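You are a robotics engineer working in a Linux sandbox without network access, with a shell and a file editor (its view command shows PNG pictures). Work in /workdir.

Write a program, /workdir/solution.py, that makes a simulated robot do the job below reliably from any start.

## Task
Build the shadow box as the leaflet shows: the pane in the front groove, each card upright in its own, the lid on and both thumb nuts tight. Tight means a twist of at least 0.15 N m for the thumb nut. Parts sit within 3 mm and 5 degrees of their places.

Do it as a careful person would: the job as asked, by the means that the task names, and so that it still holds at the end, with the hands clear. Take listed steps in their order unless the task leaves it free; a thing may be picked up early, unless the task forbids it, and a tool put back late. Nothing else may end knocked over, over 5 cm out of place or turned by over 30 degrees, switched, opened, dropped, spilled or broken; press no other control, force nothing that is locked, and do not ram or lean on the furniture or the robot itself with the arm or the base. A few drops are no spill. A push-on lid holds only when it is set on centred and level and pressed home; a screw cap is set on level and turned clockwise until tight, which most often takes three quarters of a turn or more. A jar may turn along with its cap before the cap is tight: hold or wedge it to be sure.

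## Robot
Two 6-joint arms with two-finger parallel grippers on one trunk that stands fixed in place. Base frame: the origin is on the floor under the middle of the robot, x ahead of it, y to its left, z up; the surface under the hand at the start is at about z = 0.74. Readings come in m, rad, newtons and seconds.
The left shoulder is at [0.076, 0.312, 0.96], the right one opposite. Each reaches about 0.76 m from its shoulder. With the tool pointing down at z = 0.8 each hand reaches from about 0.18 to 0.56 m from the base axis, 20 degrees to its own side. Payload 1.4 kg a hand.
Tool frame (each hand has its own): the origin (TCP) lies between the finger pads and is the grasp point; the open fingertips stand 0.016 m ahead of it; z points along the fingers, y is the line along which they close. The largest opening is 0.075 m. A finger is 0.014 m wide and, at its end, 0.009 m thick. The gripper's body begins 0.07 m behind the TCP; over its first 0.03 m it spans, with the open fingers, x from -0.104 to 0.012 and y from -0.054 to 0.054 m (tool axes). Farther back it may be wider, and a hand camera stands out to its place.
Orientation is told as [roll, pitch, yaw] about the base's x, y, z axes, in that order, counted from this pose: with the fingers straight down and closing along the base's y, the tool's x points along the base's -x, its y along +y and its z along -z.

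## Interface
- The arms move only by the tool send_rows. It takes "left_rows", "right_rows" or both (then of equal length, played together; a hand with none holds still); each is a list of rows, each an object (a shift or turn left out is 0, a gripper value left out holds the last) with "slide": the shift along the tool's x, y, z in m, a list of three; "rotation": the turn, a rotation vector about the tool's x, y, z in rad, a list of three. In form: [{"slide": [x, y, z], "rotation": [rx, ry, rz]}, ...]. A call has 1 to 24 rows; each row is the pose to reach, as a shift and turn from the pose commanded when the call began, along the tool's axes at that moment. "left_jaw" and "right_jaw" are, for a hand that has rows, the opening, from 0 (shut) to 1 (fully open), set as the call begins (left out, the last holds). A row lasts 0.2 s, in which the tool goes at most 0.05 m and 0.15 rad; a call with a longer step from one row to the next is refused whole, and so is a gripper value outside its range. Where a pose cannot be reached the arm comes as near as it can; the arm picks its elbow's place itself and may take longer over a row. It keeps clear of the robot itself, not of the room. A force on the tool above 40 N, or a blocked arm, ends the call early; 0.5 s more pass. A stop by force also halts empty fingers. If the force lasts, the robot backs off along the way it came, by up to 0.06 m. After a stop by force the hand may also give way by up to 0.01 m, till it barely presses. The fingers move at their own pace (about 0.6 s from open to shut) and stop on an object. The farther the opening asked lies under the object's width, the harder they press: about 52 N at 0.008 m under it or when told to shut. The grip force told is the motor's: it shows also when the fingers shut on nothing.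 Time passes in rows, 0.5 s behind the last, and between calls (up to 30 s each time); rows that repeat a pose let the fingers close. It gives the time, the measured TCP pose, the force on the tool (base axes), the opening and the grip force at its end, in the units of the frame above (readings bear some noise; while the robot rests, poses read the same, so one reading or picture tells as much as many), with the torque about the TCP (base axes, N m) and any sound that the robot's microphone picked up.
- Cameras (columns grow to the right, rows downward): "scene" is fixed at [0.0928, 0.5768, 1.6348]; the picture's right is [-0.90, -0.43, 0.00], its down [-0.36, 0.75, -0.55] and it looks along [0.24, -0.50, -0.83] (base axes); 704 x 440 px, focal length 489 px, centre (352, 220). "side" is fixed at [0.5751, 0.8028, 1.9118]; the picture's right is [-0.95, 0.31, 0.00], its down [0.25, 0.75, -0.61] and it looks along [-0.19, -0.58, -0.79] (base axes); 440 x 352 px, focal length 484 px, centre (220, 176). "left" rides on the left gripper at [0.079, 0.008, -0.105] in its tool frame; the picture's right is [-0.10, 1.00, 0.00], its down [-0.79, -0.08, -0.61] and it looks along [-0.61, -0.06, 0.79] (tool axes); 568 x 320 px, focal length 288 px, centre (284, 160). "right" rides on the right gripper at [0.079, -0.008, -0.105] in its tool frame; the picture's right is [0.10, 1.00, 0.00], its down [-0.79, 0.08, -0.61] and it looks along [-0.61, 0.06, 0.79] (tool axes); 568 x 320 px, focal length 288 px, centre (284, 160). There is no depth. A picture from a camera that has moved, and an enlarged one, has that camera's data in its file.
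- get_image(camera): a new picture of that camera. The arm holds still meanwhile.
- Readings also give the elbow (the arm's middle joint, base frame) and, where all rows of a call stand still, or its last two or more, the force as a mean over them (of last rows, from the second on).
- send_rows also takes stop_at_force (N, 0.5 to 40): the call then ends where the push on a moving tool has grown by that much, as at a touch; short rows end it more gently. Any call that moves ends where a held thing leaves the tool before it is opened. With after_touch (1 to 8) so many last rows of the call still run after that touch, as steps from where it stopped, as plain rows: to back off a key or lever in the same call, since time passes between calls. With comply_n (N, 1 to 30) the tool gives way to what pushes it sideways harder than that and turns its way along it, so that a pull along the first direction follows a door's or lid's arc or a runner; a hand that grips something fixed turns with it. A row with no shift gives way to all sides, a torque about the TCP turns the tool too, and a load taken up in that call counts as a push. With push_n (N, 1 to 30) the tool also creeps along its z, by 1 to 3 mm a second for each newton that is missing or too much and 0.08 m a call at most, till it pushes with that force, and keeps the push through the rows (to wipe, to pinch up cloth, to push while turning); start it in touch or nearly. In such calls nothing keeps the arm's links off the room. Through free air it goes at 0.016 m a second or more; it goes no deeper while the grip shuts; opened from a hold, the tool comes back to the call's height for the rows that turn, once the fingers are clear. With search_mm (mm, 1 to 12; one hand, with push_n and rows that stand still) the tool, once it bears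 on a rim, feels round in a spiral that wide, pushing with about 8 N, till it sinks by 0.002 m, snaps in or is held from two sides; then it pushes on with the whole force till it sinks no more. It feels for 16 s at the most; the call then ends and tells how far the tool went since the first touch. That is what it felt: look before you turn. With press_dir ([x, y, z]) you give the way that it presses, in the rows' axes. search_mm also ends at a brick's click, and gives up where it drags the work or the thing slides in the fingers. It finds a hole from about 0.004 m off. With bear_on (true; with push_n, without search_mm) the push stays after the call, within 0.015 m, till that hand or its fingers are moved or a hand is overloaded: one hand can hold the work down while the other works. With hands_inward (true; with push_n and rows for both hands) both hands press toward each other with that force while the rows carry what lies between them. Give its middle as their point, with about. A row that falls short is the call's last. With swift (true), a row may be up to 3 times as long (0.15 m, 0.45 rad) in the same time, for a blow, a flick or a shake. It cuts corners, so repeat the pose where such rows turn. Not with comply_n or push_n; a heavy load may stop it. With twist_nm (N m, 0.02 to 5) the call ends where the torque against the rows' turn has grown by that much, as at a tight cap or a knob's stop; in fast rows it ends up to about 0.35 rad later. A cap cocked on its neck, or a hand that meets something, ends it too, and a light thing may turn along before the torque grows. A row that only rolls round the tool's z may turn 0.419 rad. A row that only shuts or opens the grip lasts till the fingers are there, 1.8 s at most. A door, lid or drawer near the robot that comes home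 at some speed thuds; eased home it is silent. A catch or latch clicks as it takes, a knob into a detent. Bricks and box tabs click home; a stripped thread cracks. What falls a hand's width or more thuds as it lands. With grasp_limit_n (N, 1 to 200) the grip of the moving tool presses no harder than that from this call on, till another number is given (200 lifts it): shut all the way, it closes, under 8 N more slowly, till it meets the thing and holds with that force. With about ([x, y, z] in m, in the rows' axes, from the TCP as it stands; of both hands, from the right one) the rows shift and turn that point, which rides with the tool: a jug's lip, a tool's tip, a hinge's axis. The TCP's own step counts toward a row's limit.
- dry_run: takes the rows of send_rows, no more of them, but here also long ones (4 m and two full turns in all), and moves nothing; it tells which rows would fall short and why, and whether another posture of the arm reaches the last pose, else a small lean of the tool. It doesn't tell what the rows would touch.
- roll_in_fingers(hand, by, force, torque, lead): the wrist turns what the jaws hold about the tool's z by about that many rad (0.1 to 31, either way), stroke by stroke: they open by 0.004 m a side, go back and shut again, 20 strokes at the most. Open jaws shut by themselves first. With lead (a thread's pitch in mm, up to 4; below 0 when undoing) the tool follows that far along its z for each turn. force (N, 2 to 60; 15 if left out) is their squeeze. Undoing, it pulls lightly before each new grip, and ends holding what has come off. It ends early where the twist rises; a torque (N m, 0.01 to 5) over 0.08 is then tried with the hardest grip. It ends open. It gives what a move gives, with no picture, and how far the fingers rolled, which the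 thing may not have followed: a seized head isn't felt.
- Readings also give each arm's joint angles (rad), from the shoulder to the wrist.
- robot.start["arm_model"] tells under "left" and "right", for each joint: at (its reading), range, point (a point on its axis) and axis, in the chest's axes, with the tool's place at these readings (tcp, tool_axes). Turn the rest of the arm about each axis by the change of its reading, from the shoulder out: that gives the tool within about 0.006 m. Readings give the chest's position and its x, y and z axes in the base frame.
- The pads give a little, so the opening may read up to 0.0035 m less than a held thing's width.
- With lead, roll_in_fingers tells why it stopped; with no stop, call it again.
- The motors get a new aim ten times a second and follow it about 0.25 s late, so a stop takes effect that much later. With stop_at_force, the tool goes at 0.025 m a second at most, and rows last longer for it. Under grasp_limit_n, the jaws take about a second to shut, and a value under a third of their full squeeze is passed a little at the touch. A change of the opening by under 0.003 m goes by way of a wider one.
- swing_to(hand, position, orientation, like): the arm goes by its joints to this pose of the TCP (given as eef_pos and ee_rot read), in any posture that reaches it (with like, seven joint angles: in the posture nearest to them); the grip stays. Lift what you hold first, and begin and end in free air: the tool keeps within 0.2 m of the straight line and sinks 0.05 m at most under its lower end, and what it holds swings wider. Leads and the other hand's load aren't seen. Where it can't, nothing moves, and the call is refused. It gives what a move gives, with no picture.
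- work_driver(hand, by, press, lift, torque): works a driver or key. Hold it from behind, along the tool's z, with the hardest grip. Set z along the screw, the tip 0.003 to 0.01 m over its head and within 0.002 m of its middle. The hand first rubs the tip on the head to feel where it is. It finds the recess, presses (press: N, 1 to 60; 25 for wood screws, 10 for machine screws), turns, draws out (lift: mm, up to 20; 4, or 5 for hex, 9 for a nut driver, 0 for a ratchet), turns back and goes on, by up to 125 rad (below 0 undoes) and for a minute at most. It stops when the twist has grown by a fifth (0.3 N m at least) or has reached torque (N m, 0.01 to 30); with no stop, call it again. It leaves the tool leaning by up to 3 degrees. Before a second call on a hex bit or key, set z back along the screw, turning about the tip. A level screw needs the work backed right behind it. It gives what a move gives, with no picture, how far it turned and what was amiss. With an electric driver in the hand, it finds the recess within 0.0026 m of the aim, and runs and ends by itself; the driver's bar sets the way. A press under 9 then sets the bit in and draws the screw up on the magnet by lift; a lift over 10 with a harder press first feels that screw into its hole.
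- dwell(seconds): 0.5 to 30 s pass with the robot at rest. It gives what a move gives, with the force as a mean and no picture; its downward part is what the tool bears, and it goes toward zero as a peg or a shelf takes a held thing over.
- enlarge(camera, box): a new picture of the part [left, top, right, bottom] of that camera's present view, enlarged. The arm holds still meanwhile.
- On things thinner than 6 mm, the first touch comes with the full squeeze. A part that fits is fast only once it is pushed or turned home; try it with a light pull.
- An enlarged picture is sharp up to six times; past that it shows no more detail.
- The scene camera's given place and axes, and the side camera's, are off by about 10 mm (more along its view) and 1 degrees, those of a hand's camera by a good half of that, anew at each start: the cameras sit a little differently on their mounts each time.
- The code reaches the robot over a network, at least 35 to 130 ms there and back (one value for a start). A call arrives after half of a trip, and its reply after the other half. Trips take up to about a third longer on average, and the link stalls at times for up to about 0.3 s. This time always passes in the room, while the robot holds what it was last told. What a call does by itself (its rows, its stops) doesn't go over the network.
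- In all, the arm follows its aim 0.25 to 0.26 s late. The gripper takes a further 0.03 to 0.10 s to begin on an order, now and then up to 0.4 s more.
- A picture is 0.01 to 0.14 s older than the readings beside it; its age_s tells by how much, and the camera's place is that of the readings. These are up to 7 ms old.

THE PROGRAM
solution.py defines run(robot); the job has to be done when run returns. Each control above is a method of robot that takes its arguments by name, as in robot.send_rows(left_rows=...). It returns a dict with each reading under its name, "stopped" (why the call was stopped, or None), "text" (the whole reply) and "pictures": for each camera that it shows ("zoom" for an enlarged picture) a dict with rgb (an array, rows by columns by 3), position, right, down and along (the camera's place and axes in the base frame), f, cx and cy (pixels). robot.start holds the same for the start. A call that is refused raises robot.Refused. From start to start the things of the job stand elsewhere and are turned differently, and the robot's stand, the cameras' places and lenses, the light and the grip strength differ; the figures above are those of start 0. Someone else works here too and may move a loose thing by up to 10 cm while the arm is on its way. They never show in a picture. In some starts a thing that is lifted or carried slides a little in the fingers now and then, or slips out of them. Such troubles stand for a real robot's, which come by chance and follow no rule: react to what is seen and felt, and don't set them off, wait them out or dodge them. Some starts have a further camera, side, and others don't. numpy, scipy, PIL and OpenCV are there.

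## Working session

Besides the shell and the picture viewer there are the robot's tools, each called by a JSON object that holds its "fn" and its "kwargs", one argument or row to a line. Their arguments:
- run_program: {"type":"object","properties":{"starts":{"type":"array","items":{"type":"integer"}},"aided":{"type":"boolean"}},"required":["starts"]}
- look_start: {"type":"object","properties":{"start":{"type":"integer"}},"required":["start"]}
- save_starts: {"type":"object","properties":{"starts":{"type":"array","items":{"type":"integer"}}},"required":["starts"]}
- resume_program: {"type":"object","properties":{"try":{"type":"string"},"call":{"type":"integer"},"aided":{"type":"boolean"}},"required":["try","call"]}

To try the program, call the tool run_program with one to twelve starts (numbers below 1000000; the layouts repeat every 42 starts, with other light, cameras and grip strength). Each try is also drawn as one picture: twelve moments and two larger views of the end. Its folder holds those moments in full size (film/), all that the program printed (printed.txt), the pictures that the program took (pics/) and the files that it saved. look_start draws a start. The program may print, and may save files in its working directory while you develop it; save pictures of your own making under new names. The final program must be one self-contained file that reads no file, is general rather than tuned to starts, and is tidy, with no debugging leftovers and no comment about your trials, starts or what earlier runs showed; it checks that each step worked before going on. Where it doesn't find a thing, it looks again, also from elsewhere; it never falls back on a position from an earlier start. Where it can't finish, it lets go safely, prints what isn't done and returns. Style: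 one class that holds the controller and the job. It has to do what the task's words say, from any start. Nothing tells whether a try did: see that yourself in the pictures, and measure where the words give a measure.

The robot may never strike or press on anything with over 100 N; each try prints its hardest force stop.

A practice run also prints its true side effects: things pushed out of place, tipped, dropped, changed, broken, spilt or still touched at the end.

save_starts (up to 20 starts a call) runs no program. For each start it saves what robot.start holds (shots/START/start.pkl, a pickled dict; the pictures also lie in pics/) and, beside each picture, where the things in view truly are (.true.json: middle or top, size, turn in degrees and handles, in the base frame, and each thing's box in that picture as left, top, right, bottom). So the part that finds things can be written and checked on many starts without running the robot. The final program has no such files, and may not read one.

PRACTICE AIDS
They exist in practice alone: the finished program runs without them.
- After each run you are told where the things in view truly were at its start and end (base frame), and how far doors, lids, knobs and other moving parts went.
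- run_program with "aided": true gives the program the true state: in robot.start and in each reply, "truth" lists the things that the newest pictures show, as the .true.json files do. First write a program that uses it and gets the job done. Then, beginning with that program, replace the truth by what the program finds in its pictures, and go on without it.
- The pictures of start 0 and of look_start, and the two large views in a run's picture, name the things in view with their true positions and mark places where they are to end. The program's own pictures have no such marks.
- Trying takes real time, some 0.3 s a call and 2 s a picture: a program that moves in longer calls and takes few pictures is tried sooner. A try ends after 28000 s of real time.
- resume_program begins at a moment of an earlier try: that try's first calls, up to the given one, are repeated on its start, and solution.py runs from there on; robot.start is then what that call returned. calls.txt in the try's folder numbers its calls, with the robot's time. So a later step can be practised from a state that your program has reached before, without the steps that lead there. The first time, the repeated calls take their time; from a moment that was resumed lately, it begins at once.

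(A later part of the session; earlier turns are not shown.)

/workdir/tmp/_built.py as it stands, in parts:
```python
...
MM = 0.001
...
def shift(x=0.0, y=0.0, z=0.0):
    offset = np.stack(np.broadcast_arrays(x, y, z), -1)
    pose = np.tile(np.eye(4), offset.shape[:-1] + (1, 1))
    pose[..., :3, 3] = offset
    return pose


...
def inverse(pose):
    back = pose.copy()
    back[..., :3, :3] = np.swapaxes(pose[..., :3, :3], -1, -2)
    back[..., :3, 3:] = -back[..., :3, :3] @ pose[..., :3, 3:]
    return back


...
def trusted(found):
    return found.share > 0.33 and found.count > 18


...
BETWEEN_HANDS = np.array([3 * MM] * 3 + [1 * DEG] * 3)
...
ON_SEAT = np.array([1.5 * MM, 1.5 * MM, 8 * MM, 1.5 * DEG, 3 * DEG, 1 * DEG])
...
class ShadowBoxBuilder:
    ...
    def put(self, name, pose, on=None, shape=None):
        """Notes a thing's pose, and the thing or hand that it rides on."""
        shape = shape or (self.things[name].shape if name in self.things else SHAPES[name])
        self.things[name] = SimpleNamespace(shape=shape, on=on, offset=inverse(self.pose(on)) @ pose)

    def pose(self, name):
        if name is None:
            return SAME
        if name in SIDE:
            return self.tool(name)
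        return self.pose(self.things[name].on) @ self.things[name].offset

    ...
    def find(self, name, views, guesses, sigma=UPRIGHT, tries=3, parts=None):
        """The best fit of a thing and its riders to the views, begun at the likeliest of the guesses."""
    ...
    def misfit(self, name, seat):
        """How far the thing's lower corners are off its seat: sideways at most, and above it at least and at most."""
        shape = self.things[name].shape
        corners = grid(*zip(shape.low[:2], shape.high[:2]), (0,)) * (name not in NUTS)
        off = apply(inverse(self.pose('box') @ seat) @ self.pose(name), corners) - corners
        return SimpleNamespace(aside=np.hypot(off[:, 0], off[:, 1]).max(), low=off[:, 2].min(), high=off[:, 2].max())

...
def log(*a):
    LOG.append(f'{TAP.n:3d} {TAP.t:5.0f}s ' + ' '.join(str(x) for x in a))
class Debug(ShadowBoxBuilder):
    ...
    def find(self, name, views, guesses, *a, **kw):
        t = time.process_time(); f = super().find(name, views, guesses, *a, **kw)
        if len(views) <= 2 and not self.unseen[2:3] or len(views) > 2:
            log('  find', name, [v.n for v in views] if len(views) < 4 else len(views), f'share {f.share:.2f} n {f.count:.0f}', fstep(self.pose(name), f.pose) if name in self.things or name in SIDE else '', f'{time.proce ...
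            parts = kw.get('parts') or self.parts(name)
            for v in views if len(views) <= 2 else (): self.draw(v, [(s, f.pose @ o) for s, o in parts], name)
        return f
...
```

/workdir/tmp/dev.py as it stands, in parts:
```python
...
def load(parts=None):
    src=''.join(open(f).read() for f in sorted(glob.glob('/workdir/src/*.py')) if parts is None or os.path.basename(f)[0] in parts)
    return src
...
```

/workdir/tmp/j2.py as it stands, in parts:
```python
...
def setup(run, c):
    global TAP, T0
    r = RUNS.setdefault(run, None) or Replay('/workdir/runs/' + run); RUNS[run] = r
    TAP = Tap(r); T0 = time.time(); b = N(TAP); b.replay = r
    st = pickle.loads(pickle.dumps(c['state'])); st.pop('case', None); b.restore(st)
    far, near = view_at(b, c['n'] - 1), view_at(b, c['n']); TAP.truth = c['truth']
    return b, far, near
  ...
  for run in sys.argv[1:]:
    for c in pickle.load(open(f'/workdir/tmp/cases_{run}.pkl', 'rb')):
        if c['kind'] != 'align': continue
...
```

```bash
cd /workdir && python - <<'EOF'
import pickle, numpy as np
np.set_printoptions(precision=1, suppress=True)
res = pickle.load(open('/workdir/tmp/res_019_start1.pkl','rb'))+pickle.load(open('/workdir/tmp/res_019_start11.pkl','rb'))
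for r in res:
    if r[2]=='pane' or np.nanmax(abs(r[3][3]))>1.7: print(r[:3], r[3][0], r[3][1], r[3][3])
EOF
cat > tmp/j3.py <<'EOF'
exec(open('/workdir/tmp/j2.py').read())
for run in sys.argv[1:]:
    for c in pickle.load(open(f'/workdir/tmp/cases_{run}.pkl', 'rb')):
        if c['kind'] != 'inspect': continue
        b, far, near = setup(run, c); hand, name, seat = c['hand'], c['name'], c['seat']
        fb = b.find('box', [far], [b.pose('box')]); nb = b.find('box', [near], [fb.pose], BETWEEN_HANDS)
        if not trusted(nb): nb = fb
        b.put('box', nb.pose); far.pose = nb.pose @ inverse(fb.pose) @ far.pose
        s = ''
        for h in c['heights']:
            f = b.find(name, [far, near], [nb.pose @ seat @ shift(z=h * MM)], ON_SEAT); b.put(name, f.pose, 'box'); o = b.misfit(name, seat)
            s += f' | {f.share:.2f} {f.count:3.0f} a{o.aside*1e3:.1f} z{o.high*1e3:4.1f}'
        print(run[-3:], c['n'], f'{name:8}', s, flush=True)
EOF
(OMP_NUM_THREADS=1 python tmp/j3.py 019_start1 019_start8 019_start0 > tmp/o1.txt & OMP_NUM_THREADS=1 python tmp/j3.py 019_start11 019_start16 019_start3 > tmp/o2.txt; wait); cat tmp/o1.txt tmp/o2.txt
```

```text
('019_start1', 104, 'sky') [-0.2  0.3  0.1 -0.8] [-2.4  1.1 -0.6 -0.8] [-1.9  0.7 -0.4 -0.8]
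('019_start1', 224, 'fir') [-1.6 -0.4  1.3 -0.2] [-3.6 -2.8 -0.8 -0.8] [-1.8 -0.5  0.9 -0.2]
('019_start1', 278, 'pane') [-0.9 -0.7  0.2 -0.3] [ 0.   0.5  1.1 -0.2] [-0.7 -0.5  0.4 -0.4]
('019_start1', 285, 'pane') [-1.2  0.1  0.2 -0.4] [-1.1  0.1  0.4 -0.3] [-1.1  0.1  0.3 -0.4]
('019_start1', 288, 'pane') [-1.  -0.4  0.6 -0.1] [-1.3 -0.8  0.2 -0.2] [-1.  -0.4  0.5 -0.1]
('019_start1', 291, 'pane') [-1.3 -0.2 -0.7  0. ] [0.3 1.4 0.8 0.6] [-1.1 -0.1 -0.5  0. ]
('019_start8', 200, 'village') [-1.4 -0.1  0.4  0.4] [-2.5 -1.2 -0.4  0.5] [-1.7 -0.4  0.1  0.5]
('019_start8', 284, 'pane') [ 0.3 -0.8  0.6  0. ] [ 1.3 -1.7  0.9 -0.1] [ 0.6 -1.   0.7 -0. ]
('019_start8', 289, 'pane') [0.2 0.3 0.2 0.4] [ 1.2 -0.7  0.8  0.4] [0.5 0.  0.4 0.4]
('019_start8', 292, 'pane') [-0.2  0.1  0.7  0.3] [ 0.9 -0.8  1.3  0.2] [-0.2  0.   0.7  0.4]
('019_start8', 295, 'pane') [-0.4 -0.1  0.3  0.8] [ 0.3 -0.7  0.8  0.7] [-1.1  0.1 -0.2  1. ]
('019_start0', 218, 'fir') [-1.4  0.7  1.4  0.2] [-2.5 -1.9  0.1  0.9] [-2.2 -1.4  0.3  1.1]
('019_start0', 280, 'pane') [ 0.1  0.9  1.  -0.1] [0.5 1.2 1.1 0.5] [0.2 0.6 0.9 0.3]
('019_start0', 287, 'pane') [0.2 0.9 0.2 0.1] [0.7 1.5 0.6 0.5] [0.2 0.8 0.3 0.3]
('019_start0', 290, 'pane') [-0.1  0.4  0.5  0.2] [0.5 1.  0.7 0.6] [-0.3  0.2  0.7  0.3]
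('019_start0', 293, 'pane') [ 0.  -0.1  0.4  0.3] [-0.5 -0.4 -0.4 -0. ] [-0.4 -0.1  0.  -0.1]
('019_start11', 322, 'pane') [-0.6  1.2  1.2  0.7] [-2.   3.6  1.8  0.5] [-1.2  1.8  1.3  0.7]
('019_start11', 327, 'pane') [0.2 0.3 0.7 0.3] [-0.4  1.1  1.1  0.6] [-0.1  0.4  0.9  0.2]
('019_start11', 330, 'pane') [0.3 0.4 0.3 0.8] [ 0.4 -0.3  0.1  1.5] [0.  0.6 0.4 0.6]
('019_start11', 333, 'pane') [0.4 0.1 0.5 0.7] [0.2 0.5 0.8 1. ] [0.1 0.3 0.8 0.5]
('019_start11', 393, 'lid') [ 3.  -2.2 -1.7 -2.2] [-0.2 -2.9 -0.2 -2.2] [ 1.7 -1.9 -0.8 -1.8]
('019_start16', 164, 'village') [-3.  -0.8  0.4  0.8] [-3.1 -0.8  0.3  1.1] [-2.7 -0.6  0.6  0.6]
('019_start3', 114, 'sky') [ 2.7 -3.1 -0.6 -1.1] [ 1.9 -1.7 -0.1 -0.9] [ 2.  -1.8 -0.1 -0.9]
('019_start3', 284, 'pane') [-7.9 -0.5 17.1 -0.9] [-8.3  0.  17.3 -0.3] [-8.1 -0.5 17.3 -0.8]
('019_start3', 290, 'pane') [-0.4 -0.7  0.8 -0.1] [-1.  -0.2  1.   0.4] [-0.9 -0.4  0.9 -0.2]
('019_start3', 293, 'pane') [-0.3 -0.3  1.1  0.2] [-1.3  1.3  1.2  0.6] [-0.5 -0.2  1.   0.3]
('019_start3', 296, 'pane') [-1.1  0.   0.8  0. ] [-0.6 -0.4  0.3  1.3] [-1.   0.1  0.9  0.2]
rt1 89 backing   | 0.77 181 a0.5 z 0.3 | 0.77 181 a0.4 z 0.4 | 0.43 107 a0.6 z10.5 | 0.40 102 a0.7 z13.6
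rt1 120 sky       | 0.68 151 a0.8 z 0.1 | 0.68 152 a0.7 z 0.0 | 0.67 151 a0.8 z 0.1 | 0.29  72 a1.0 z17.2
rt1 150 mountain  | 0.68 235 a0.7 z 0.3 | 0.68 234 a0.7 z 0.3 | 0.38 141 a1.5 z 9.6 | 0.38 141 a1.7 z 9.6
rt1 179 hill      | 0.64 171 a0.8 z 0.2 | 0.64 172 a0.8 z 0.2 | 0.36 125 a1.2 z 9.7 | 0.28 107 a1.0 z25.1
rt1 205 village   | 0.72 205 a2.2 z-0.1 | 0.72 204 a2.2 z-0.1 | 0.42 157 a2.0 z 9.7 | 0.35 137 a1.8 z21.0
rt1 232 fir       | 0.63 181 a1.1 z 0.2 | 0.63 183 a1.1 z 0.2 | 0.34 112 a1.6 z 9.7 | 0.34 112 a1.6 z 9.8
rt1 267 snow      | 0.55 196 a0.4 z 0.3 | 0.43 177 a0.6 z 9.4 | 0.44 178 a0.5 z 9.4 | 0.32 131 a0.8 z18.1
rt1 296 pane      | 0.72 137 a0.8 z-2.5 | 0.79 158 a0.7 z 0.5 | 0.46 105 a0.6 z12.7 | 0.47 108 a0.6 z12.7
rt1 320 lid       | 0.73 514 a0.1 z 0.1 | 0.73 516 a0.1 z 0.1
rt8 97 backing   | 0.81 205 a0.5 z 0.5 | 0.81 205 a0.5 z 0.5 | 0.45 121 a0.6 z 7.9 | 0.43 119 a0.7 z11.9
rt8 126 sky       | 0.50 120 a0.5 z 0.3 | 0.50 119 a0.5 z 0.3 | 0.17  43 a0.2 z10.7 | 0.17  42 a0.2 z13.6
rt8 156 mountain  | 0.70 223 a0.3 z 0.1 | 0.47 170 a0.4 z 5.1 | 0.40 152 a0.8 z 9.8 | 0.38 147 a0.5 z 9.7
rt8 186 hill      | 0.63 322 a0.6 z 0.3 | 0.63 321 a0.6 z 0.3 | 0.40 206 a1.4 z 9.6 | 0.34 180 a1.3 z14.2
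rt8 216 village   | 0.68 214 a0.0 z 0.2 | 0.68 215 a0.1 z 0.3 | 0.37 126 a0.3 z 9.3 | 0.37 128 a0.3 z 9.3
rt8 246 fir       | 0.61 212 a1.2 z 0.2 | 0.49 201 a0.7 z 4.6 | 0.42 174 a0.6 z10.6 | 0.37 154 a0.5 z16.1
rt8 272 snow      | 0.57 171 a0.3 z 0.1 | 0.37 129 a0.7 z 9.4 | 0.37 132 a0.7 z 9.4 | 0.23  84 a0.6 z15.1
rt8 300 pane      | 0.74 133 a0.9 z-0.8 | 0.55 126 a1.1 z 9.1 | 0.68 162 a0.9 z12.7 | 0.41 104 a1.2 z18.6
rt8 306 pane      | 0.69 113 a0.2 z-0.6 | 0.54 125 a1.0 z 8.4 | 0.70 166 a1.0 z12.1 | 0.56 141 a1.6 z20.0
rt8 312 pane      | 0.74 129 a0.5 z-0.7 | 0.56 137 a0.7 z 8.0 | 0.69 169 a0.7 z11.5 | 0.52 130 a1.2 z19.0
rt0 90 backing   | 0.72 125 a1.3 z 0.4 | 0.72 125 a1.3 z 0.3 | 0.20  36 a0.4 z15.8 | 0.19  36 a0.7 z20.5
rt0 122 sky       | 0.39  77 a0.5 z 0.8 | 0.44  89 a0.4 z 0.2 | 0.14  29 a0.1 z 9.2 | 0.13  27 a0.5 z17.1
rt0 149 mountain  | 0.56 161 a0.4 z 0.6 | 0.56 161 a0.5 z 0.6 | 0.28  87 a0.8 z 9.4 | 0.28  92 a0.5 z 9.4
rt0 177 hill      | 0.60 152 a0.7 z 0.6 | 0.42 127 a1.1 z 4.8 | 0.30  92 a0.8 z 9.6 | 0.23  75 a0.7 z21.9
rt0 206 village   | 0.61 173 a0.1 z 0.3 | 0.41 141 a0.5 z 3.7 | 0.33 118 a0.7 z 9.1 | 0.23  83 a0.5 z15.0
rt0 235 fir       | 0.56 128 a0.2 z 0.4 | 0.57 129 a0.1 z 0.4 | 0.22  64 a0.1 z 9.3 | 0.23  65 a0.2 z 9.3
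rt0 268 snow      | 0.40 139 a0.4 z 1.2 | 0.30 104 a0.8 z 6.5 | 0.34 131 a0.8 z 9.8 | 0.26 109 a1.1 z16.3
rt0 298 pane      | 0.75 153 a0.6 z 0.8 | 0.58 122 a0.8 z 3.5 | 0.44  98 a0.9 z10.2 | 0.29  65 a0.3 z19.4
t11 126 backing   | 0.74 164 a0.8 z 0.4 | 0.75 165 a0.8 z 0.4 | 0.39  92 a0.6 z 9.3 | 0.36  88 a0.6 z12.4
t11 159 sky       | 0.60 146 a0.8 z 0.2 | 0.60 146 a0.8 z 0.2 | 0.30  79 a0.6 z12.2 | 0.29  78 a0.6 z17.9
t11 187 mountain  | 0.71 180 a0.3 z 0.1 | 0.71 180 a0.3 z 0.1 | 0.34 109 a0.9 z 9.9 | 0.28  93 a1.7 z14.0
t11 215 hill      | 0.72 151 a0.8 z 0.3 | 0.72 151 a0.8 z 0.3 | 0.32  89 a1.0 z10.0 | 0.32  89 a1.0 z10.0
t11 242 village   | 0.69 177 a0.5 z-0.1 | 0.69 176 a0.5 z-0.0 | 0.34 112 a0.7 z 9.6 | 0.29  98 a0.4 z11.5
t11 273 fir       | 0.56 167 a0.3 z 0.1 | 0.42 134 a0.3 z 4.4 | 0.34 132 a0.2 z 9.7 | 0.32 122 a0.5 z10.1
t11 300 snow      | 0.54 154 a0.1 z 0.1 | 0.47 165 a0.4 z 4.6 | 0.37 136 a0.3 z 9.6 | 0.29 114 a0.4 z17.5
t11 338 pane      | 0.80 149 a0.5 z-0.1 | 0.54 107 a0.7 z 6.3 | 0.53 112 a0.9 z12.3 | 0.48 107 a0.8 z18.3
t11 398 lid       | 0.71 424 a0.2 z 0.0 | 0.71 424 a0.2 z 0.0
t16 73 backing   | 0.64 131 a0.1 z 0.6 | 0.63 130 a0.1 z 0.6 | 0.43  94 a0.6 z 6.0 | 0.33  66 a0.5 z13.4
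t16 102 sky       | 0.39  84 a1.3 z-0.0 | 0.37  86 a1.0 z 0.0 | 0.13  40 a1.1 z10.8 | 0.12  37 a1.2 z17.2
t16 128 mountain  | 0.58 174 a0.7 z-0.6 | 0.50 189 a0.5 z 5.2 | 0.43 169 a0.5 z 9.1 | 0.37 150 a0.3 z13.7
t16 153 hill      | 0.50 243 a1.9 z-0.2 | 0.51 243 a2.0 z-0.2 | 0.28 163 a0.6 z 8.8 | 0.25 144 a0.4 z14.6
t16 182 village   | 0.50 137 a1.3 z 0.4 | 0.47 170 a0.4 z 5.2 | 0.40 150 a0.4 z 8.9 | 0.29 106 a0.5 z16.3
t16 188 village   | 0.49 142 a0.6 z 0.3 | 0.46 170 a0.1 z 5.1 | 0.46 170 a0.1 z 5.1 | 0.30 120 a0.3 z18.5
t16 194 village   | 0.52 146 a1.4 z 0.1 | 0.47 175 a0.5 z 5.1 | 0.40 153 a0.4 z 8.9 | 0.33 129 a0.4 z17.0
rt3 103 backing   | 0.64 158 a1.0 z 0.5 | 0.64 158 a1.0 z 0.5 | 0.30  80 a1.4 z10.9 | 0.26  75 a1.3 z19.6
rt3 132 sky       | 0.38  51 a0.5 z 0.2 | 0.37  50 a0.5 z 0.2 | 0.08  11 a0.3 z11.2 | 0.06  10 a0.4 z16.6
rt3 161 mountain  | 0.54 250 a0.6 z 0.1 | 0.54 250 a0.6 z 0.1 | 0.25 123 a0.5 z 9.8 | 0.21 105 a0.2 z20.4
rt3 189 hill      | 0.69 106 a0.7 z 0.4 | 0.68 105 a0.7 z 0.4 | 0.23  50 a0.9 z 9.1 | 0.22  49 a1.0 z 9.1
rt3 218 village   | 0.60 309 a0.4 z 0.4 | 0.60 310 a0.4 z 0.4 | 0.29 156 a0.8 z10.0 | 0.25 141 a0.8 z18.9
rt3 244 fir       | 0.53  88 a0.6 z 0.5 | 0.52  87 a0.6 z 0.5 | 0.20  46 a0.1 z 9.6 | 0.19  44 a0.1 z 9.6
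rt3 273 snow      | 0.33 176 a0.6 z 0.3 | 0.33 175 a0.6 z 0.3 | 0.21 116 a0.4 z13.2 | 0.20 114 a0.3 z13.9
rt3 301 pane      | 0.53  84 a0.7 z 0.2 | 0.53  86 a0.7 z 2.0 | 0.39  67 a0.8 z 7.9 | 0.34  66 a1.0 z19.1
```

```bash
cd /workdir && sed -n '/before pane/,/before lid/p' runs/019_start3/log.txt | cut -c1-190; python - <<'EOF'
import cv2, numpy as np, glob
fs=sorted(glob.glob('runs/019_start3/f28[34]_*')+glob.glob('runs/019_start3/f289_*')); print(fs)
ims=[cv2.resize(cv2.imread(f),(710,400)) for f in fs][:6]
cv2.imwrite('tmp/a.png',np.vstack([np.hstack(ims[i:i+2]) for i in (0,2,4)]))
EOF
```

```text
273   429s ==  before pane real 981s cpu 183s
274   437s     travel l [0.488 0.111 1.009] left [-2.7 -0.4 1.1] room 0.34 free 100 w 75.2
274   437s GRASP pane right [17 0 100] tilt -30
275   442s     travel r [0.412 -0.355 0.901] left [1.7 -1.2 -0.6] room 0.20 free 39 w 34.3
276   442s   find pane holder [276] share 0.81 n 108 [6.5 -1.4 -1.2][0.2 -0.2 -0.2] 0.1s
277   444s     slide r [-1.6 -6.6 -33.0] left [-0.5 1.7 1.7][-0.4 -0.3 0.2] F [0.7 0.1 1.5] w 34.3
278   445s     slide r [1.3 -1.7 -25.3] left [-0.3 -0.4 0.9][-0.3 -0.3 -0.1] F [-0.3 0.0 0.2] w 34.3
279   447s   grasped True w 1.7
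280   449s     slide r [0.0 0.0 124.6] left [-1.2 -1.4 -1.5][-0.0 0.0 0.0] F [-0.4 0.1 -1.0] w 1.7
281   452s     travel r [0.442 -0.130 0.994] left [0.2 -0.4 -0.8] room 0.19 free 34 w 1.7
284   453s   find box [283] share 0.51 n 573 [0.6 0.6 -0.4][0.3 -0.3 -0.3] 1.1s
284   453s   find box [284] share 0.55 n 272 [0.3 -0.8 -2.5][0.2 0.1 -0.1] 0.7s
284   453s   find right [283, 284] share 0.22 n 68 [-0.6 -0.1 1.1][0.3 1.9 -0.2] 0.2s
284   453s   find right [283, 284] share 0.57 n 178 [11.1 -0.1 9.0][0.0 -14.2 -0.6] 8.5s
284   453s   ALIGN True [19.1 1.2 123.6][-0.7 -13.9 0.6] mid believed [7.0 1.7 122.2] true [7.1 2.4 121.0] tilt 14
285   466s     slide r [4.2 -7.9 -21.3] left [1.3 0.6 -0.3][-0.2 0.6 0.1] F [1.8 1.7 0.1] w 1.7
286   467s     slide r [-0.5 1.3 -0.0] left [1.4 0.7 -0.4][-0.1 0.4 -0.0] F [-1.4 -0.6 -1.4] w 1.7
287   468s     slide r [-0.6 1.5 -0.0] left [0.5 0.5 -0.4][-0.2 0.4 0.1] F [-3.3 -1.4 -2.3] w 1.7
288   469s     slide r [-0.0 0.8 0.3] left [0.2 0.4 -0.3][-0.1 0.3 0.1] F [-1.1 0.2 -0.7] w 1.7
290   469s   find box [289] share 0.54 n 609 [-1.0 -0.0 1.6][-0.2 -0.0 0.1] 1.0s
290   469s   find box [290] share 0.49 n 493 [0.9 -0.0 -1.8][0.2 -0.2 -0.2] 0.9s
290   469s   find right [289, 290] share 0.57 n 179 [-0.2 0.1 1.1][0.0 0.1 0.4] 0.3s
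290   469s   ALIGN True [1.8 -0.4 103.8][0.0 -0.0 -0.1] mid believed [1.8 -0.4 103.8] true [2.1 0.3 103.0] tilt 0
291   474s     slide r [-0.8 1.4 -15.8] left [0.0 -0.2 -1.1][-0.2 -0.1 0.1] F [3.0 1.4 0.3] w 1.7
293   474s   find box [292] share 0.56 n 634 [-1.0 0.1 1.5][-0.1 0.2 0.2] 1.1s
293   474s   find box [293] share 0.50 n 528 [-0.3 0.6 -1.2][0.2 -0.2 -0.0] 0.9s
293   474s   find right [292, 293] share 0.61 n 152 [0.1 -0.1 -0.4][-0.1 -0.0 -0.3] 0.3s
293   474s   ALIGN True [1.0 -1.0 87.1][-0.3 0.1 0.2] mid believed [1.1 -0.7 87.1] true [1.4 -0.4 86.0] tilt 0
294   479s     slide r [-0.5 0.8 -32.0] left [0.4 0.7 -1.4][-0.3 -0.1 0.1] F [2.2 1.6 0.2] w 1.7
296   479s   find box [295] share 0.58 n 660 [0.2 -0.6 1.0][-0.2 0.2 0.0] 1.1s
296   479s   find box [296] share 0.52 n 625 [-1.0 0.3 -0.3][0.3 0.1 0.1] 0.8s
296   479s   find right [295, 296] share 0.49 n 102 [-0.1 -0.0 -0.5][-0.1 0.2 -0.1] 0.2s
296   479s   ALIGN True [0.3 -0.7 53.8][-0.3 -0.0 0.0] mid believed [0.3 -0.4 53.8] true [1.4 -0.4 53.0] tilt 0
297   484s     slide r [-0.1 0.1 -36.8] left [0.9 -0.4 2.0][0.1 0.2 -0.1] F [0.9 -0.5 0.9] w 1.7
299   487s     slide r [0.0 0.0 60.0] left [0.1 -0.7 -2.6][-0.0 -0.0 0.1] F [-0.7 0.0 -0.7] w 15.5
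301   487s   find box [300] share 0.59 n 672 [0.9 -0.0 0.2][-0.3 -0.1 -0.1] 0.8s
301   487s   find box [301] share 0.52 n 586 [0.7 0.2 -0.1][0.3 -0.1 -0.0] 0.6s
301   487s   find pane [300, 301] share 0.53 n 86 [-0.3 -0.5 1.9][-0.0 0.1 -0.2] 0.4s
301   487s   INSPECT pane [0.7 1.7 2.0] true [1.4 -0.4 0.0] yaw -44.0 tilt 0 box [0.456, -0.095] -45.0
301   487s ==  before lid real 1095s cpu 205s
['runs/019_start3/f283_box.jpg', 'runs/019_start3/f283_right.jpg', 'runs/019_start3/f284_box.jpg', 'runs/019_start3/f284_right.jpg', 'runs/019_start3/f289_box.jpg', 'runs/019_start3/f289_right.jpg']
```

View /workdir/tmp/a.png

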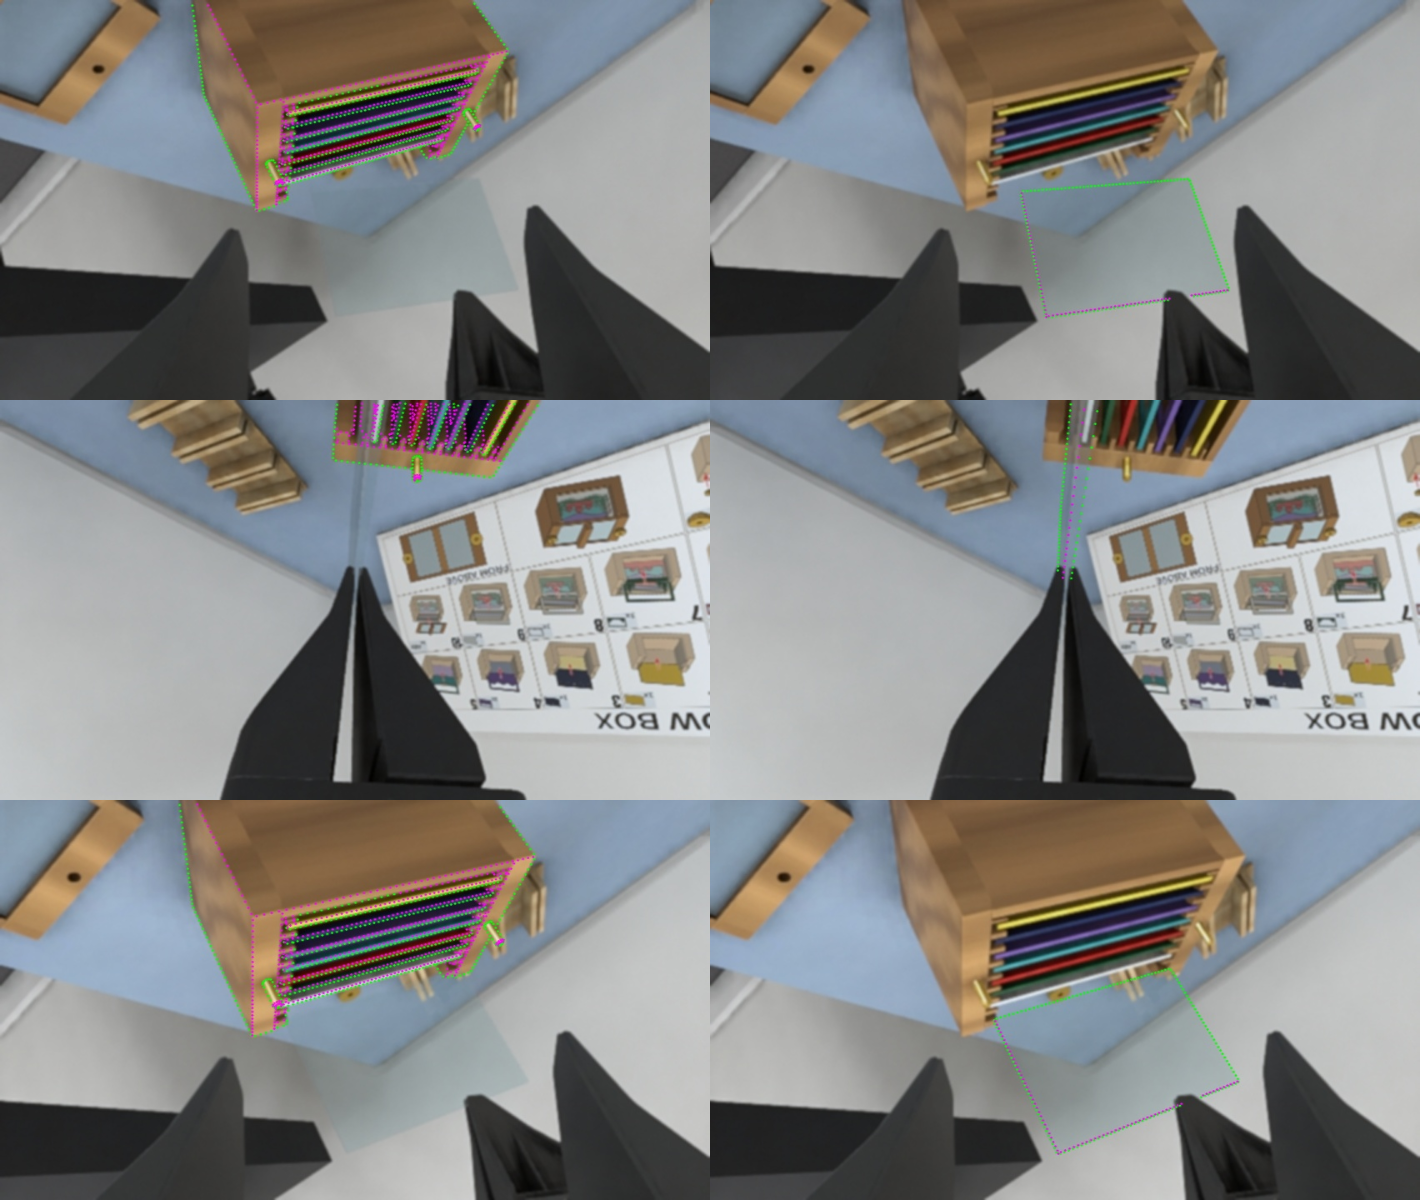

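```bash
cd /workdir && python - <<'EOF'
import re,glob
for f in sorted(glob.glob('runs/01[0-9]_*/log.txt')):
    name=''
    for l in open(f):
        if 'before' in l: name=l.split('before')[1].split('real')[0]
        m=re.search(r'find (left|right) .*\[([-\d. ]+)\]\[([-\d. ]+)\]',l)
        if m:
            a=list(map(float,m[2].split())); r=list(map(float,m[3].split()))
            if max(map(abs,a))>5.5 or max(map(abs,r))>3: print(f[5:17],name,l.strip()[:110])
        m=re.search(r'find (box|lid|\w+ holder|\w+ nut) .*\[([-\d. ]+)\]\[([-\d. ]+)\]',l)
        if m and name:
            a=list(map(float,m[2].split()))
            if max(map(abs,a))>14: print(f[5:17],name,l.strip()[:110])
EOF
```

```text
010_start19/  101   179s   find left [100, 101] share 0.85 n 245 [2.7 -0.8 6.7][0.2 0.4 -0.3] 0.2s
013_start19/  216   346s   find right [215, 216] share 0.49 n 317 [-1.6 0.4 6.8][-0.1 1.1 -0.6] 0.3s
019_start0/l  sky  117   206s   find right [116, 117] share 0.21 n 44 [-11.3 0.0 6.0][0.1 0.1 0.1] 1.3s
019_start11/  pane  303   494s   find pane holder [303] share 0.04 n 3 [11.5 -85.7 -3.4][0.2 0.6 -34.2] 0.3s
019_start11/  pane  303   494s   find pane holder [303] share 0.04 n 3 [11.4 -85.8 -3.5][0.2 0.6 -34.2] 0.1s
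019_start11/  lid  361   586s   find box [360] share 0.18 n 20 [-15.9 -11.1 1.0][-0.0 -0.0 -6.0] 2.6s
019_start11/  lid  361   586s   find box [360] share 0.10 n 22 [67.3 -21.9 -0.1][-0.3 -0.4 -7.4] 2.9s
019_start11/  lid  361   586s   find box [360] share 0.10 n 22 [67.7 -22.1 -0.3][-0.3 -0.4 -7.5] 0.8s
019_start3/l  hill  172   278s   find right [171, 172] share 0.54 n 292 [0.9 -0.2 -3.2][0.4 -3.1 -1.4] 0.3s
019_start3/l  pane  284   453s   find right [283, 284] share 0.57 n 178 [11.1 -0.1 9.0][0.0 -14.2 -0.6] 8.5s
019_start8/l  mountain  138   220s   find left [137, 138] share 0.61 n 282 [0.6 0.3 4.7][0.1 7.3 -0.1] 0.4s
```

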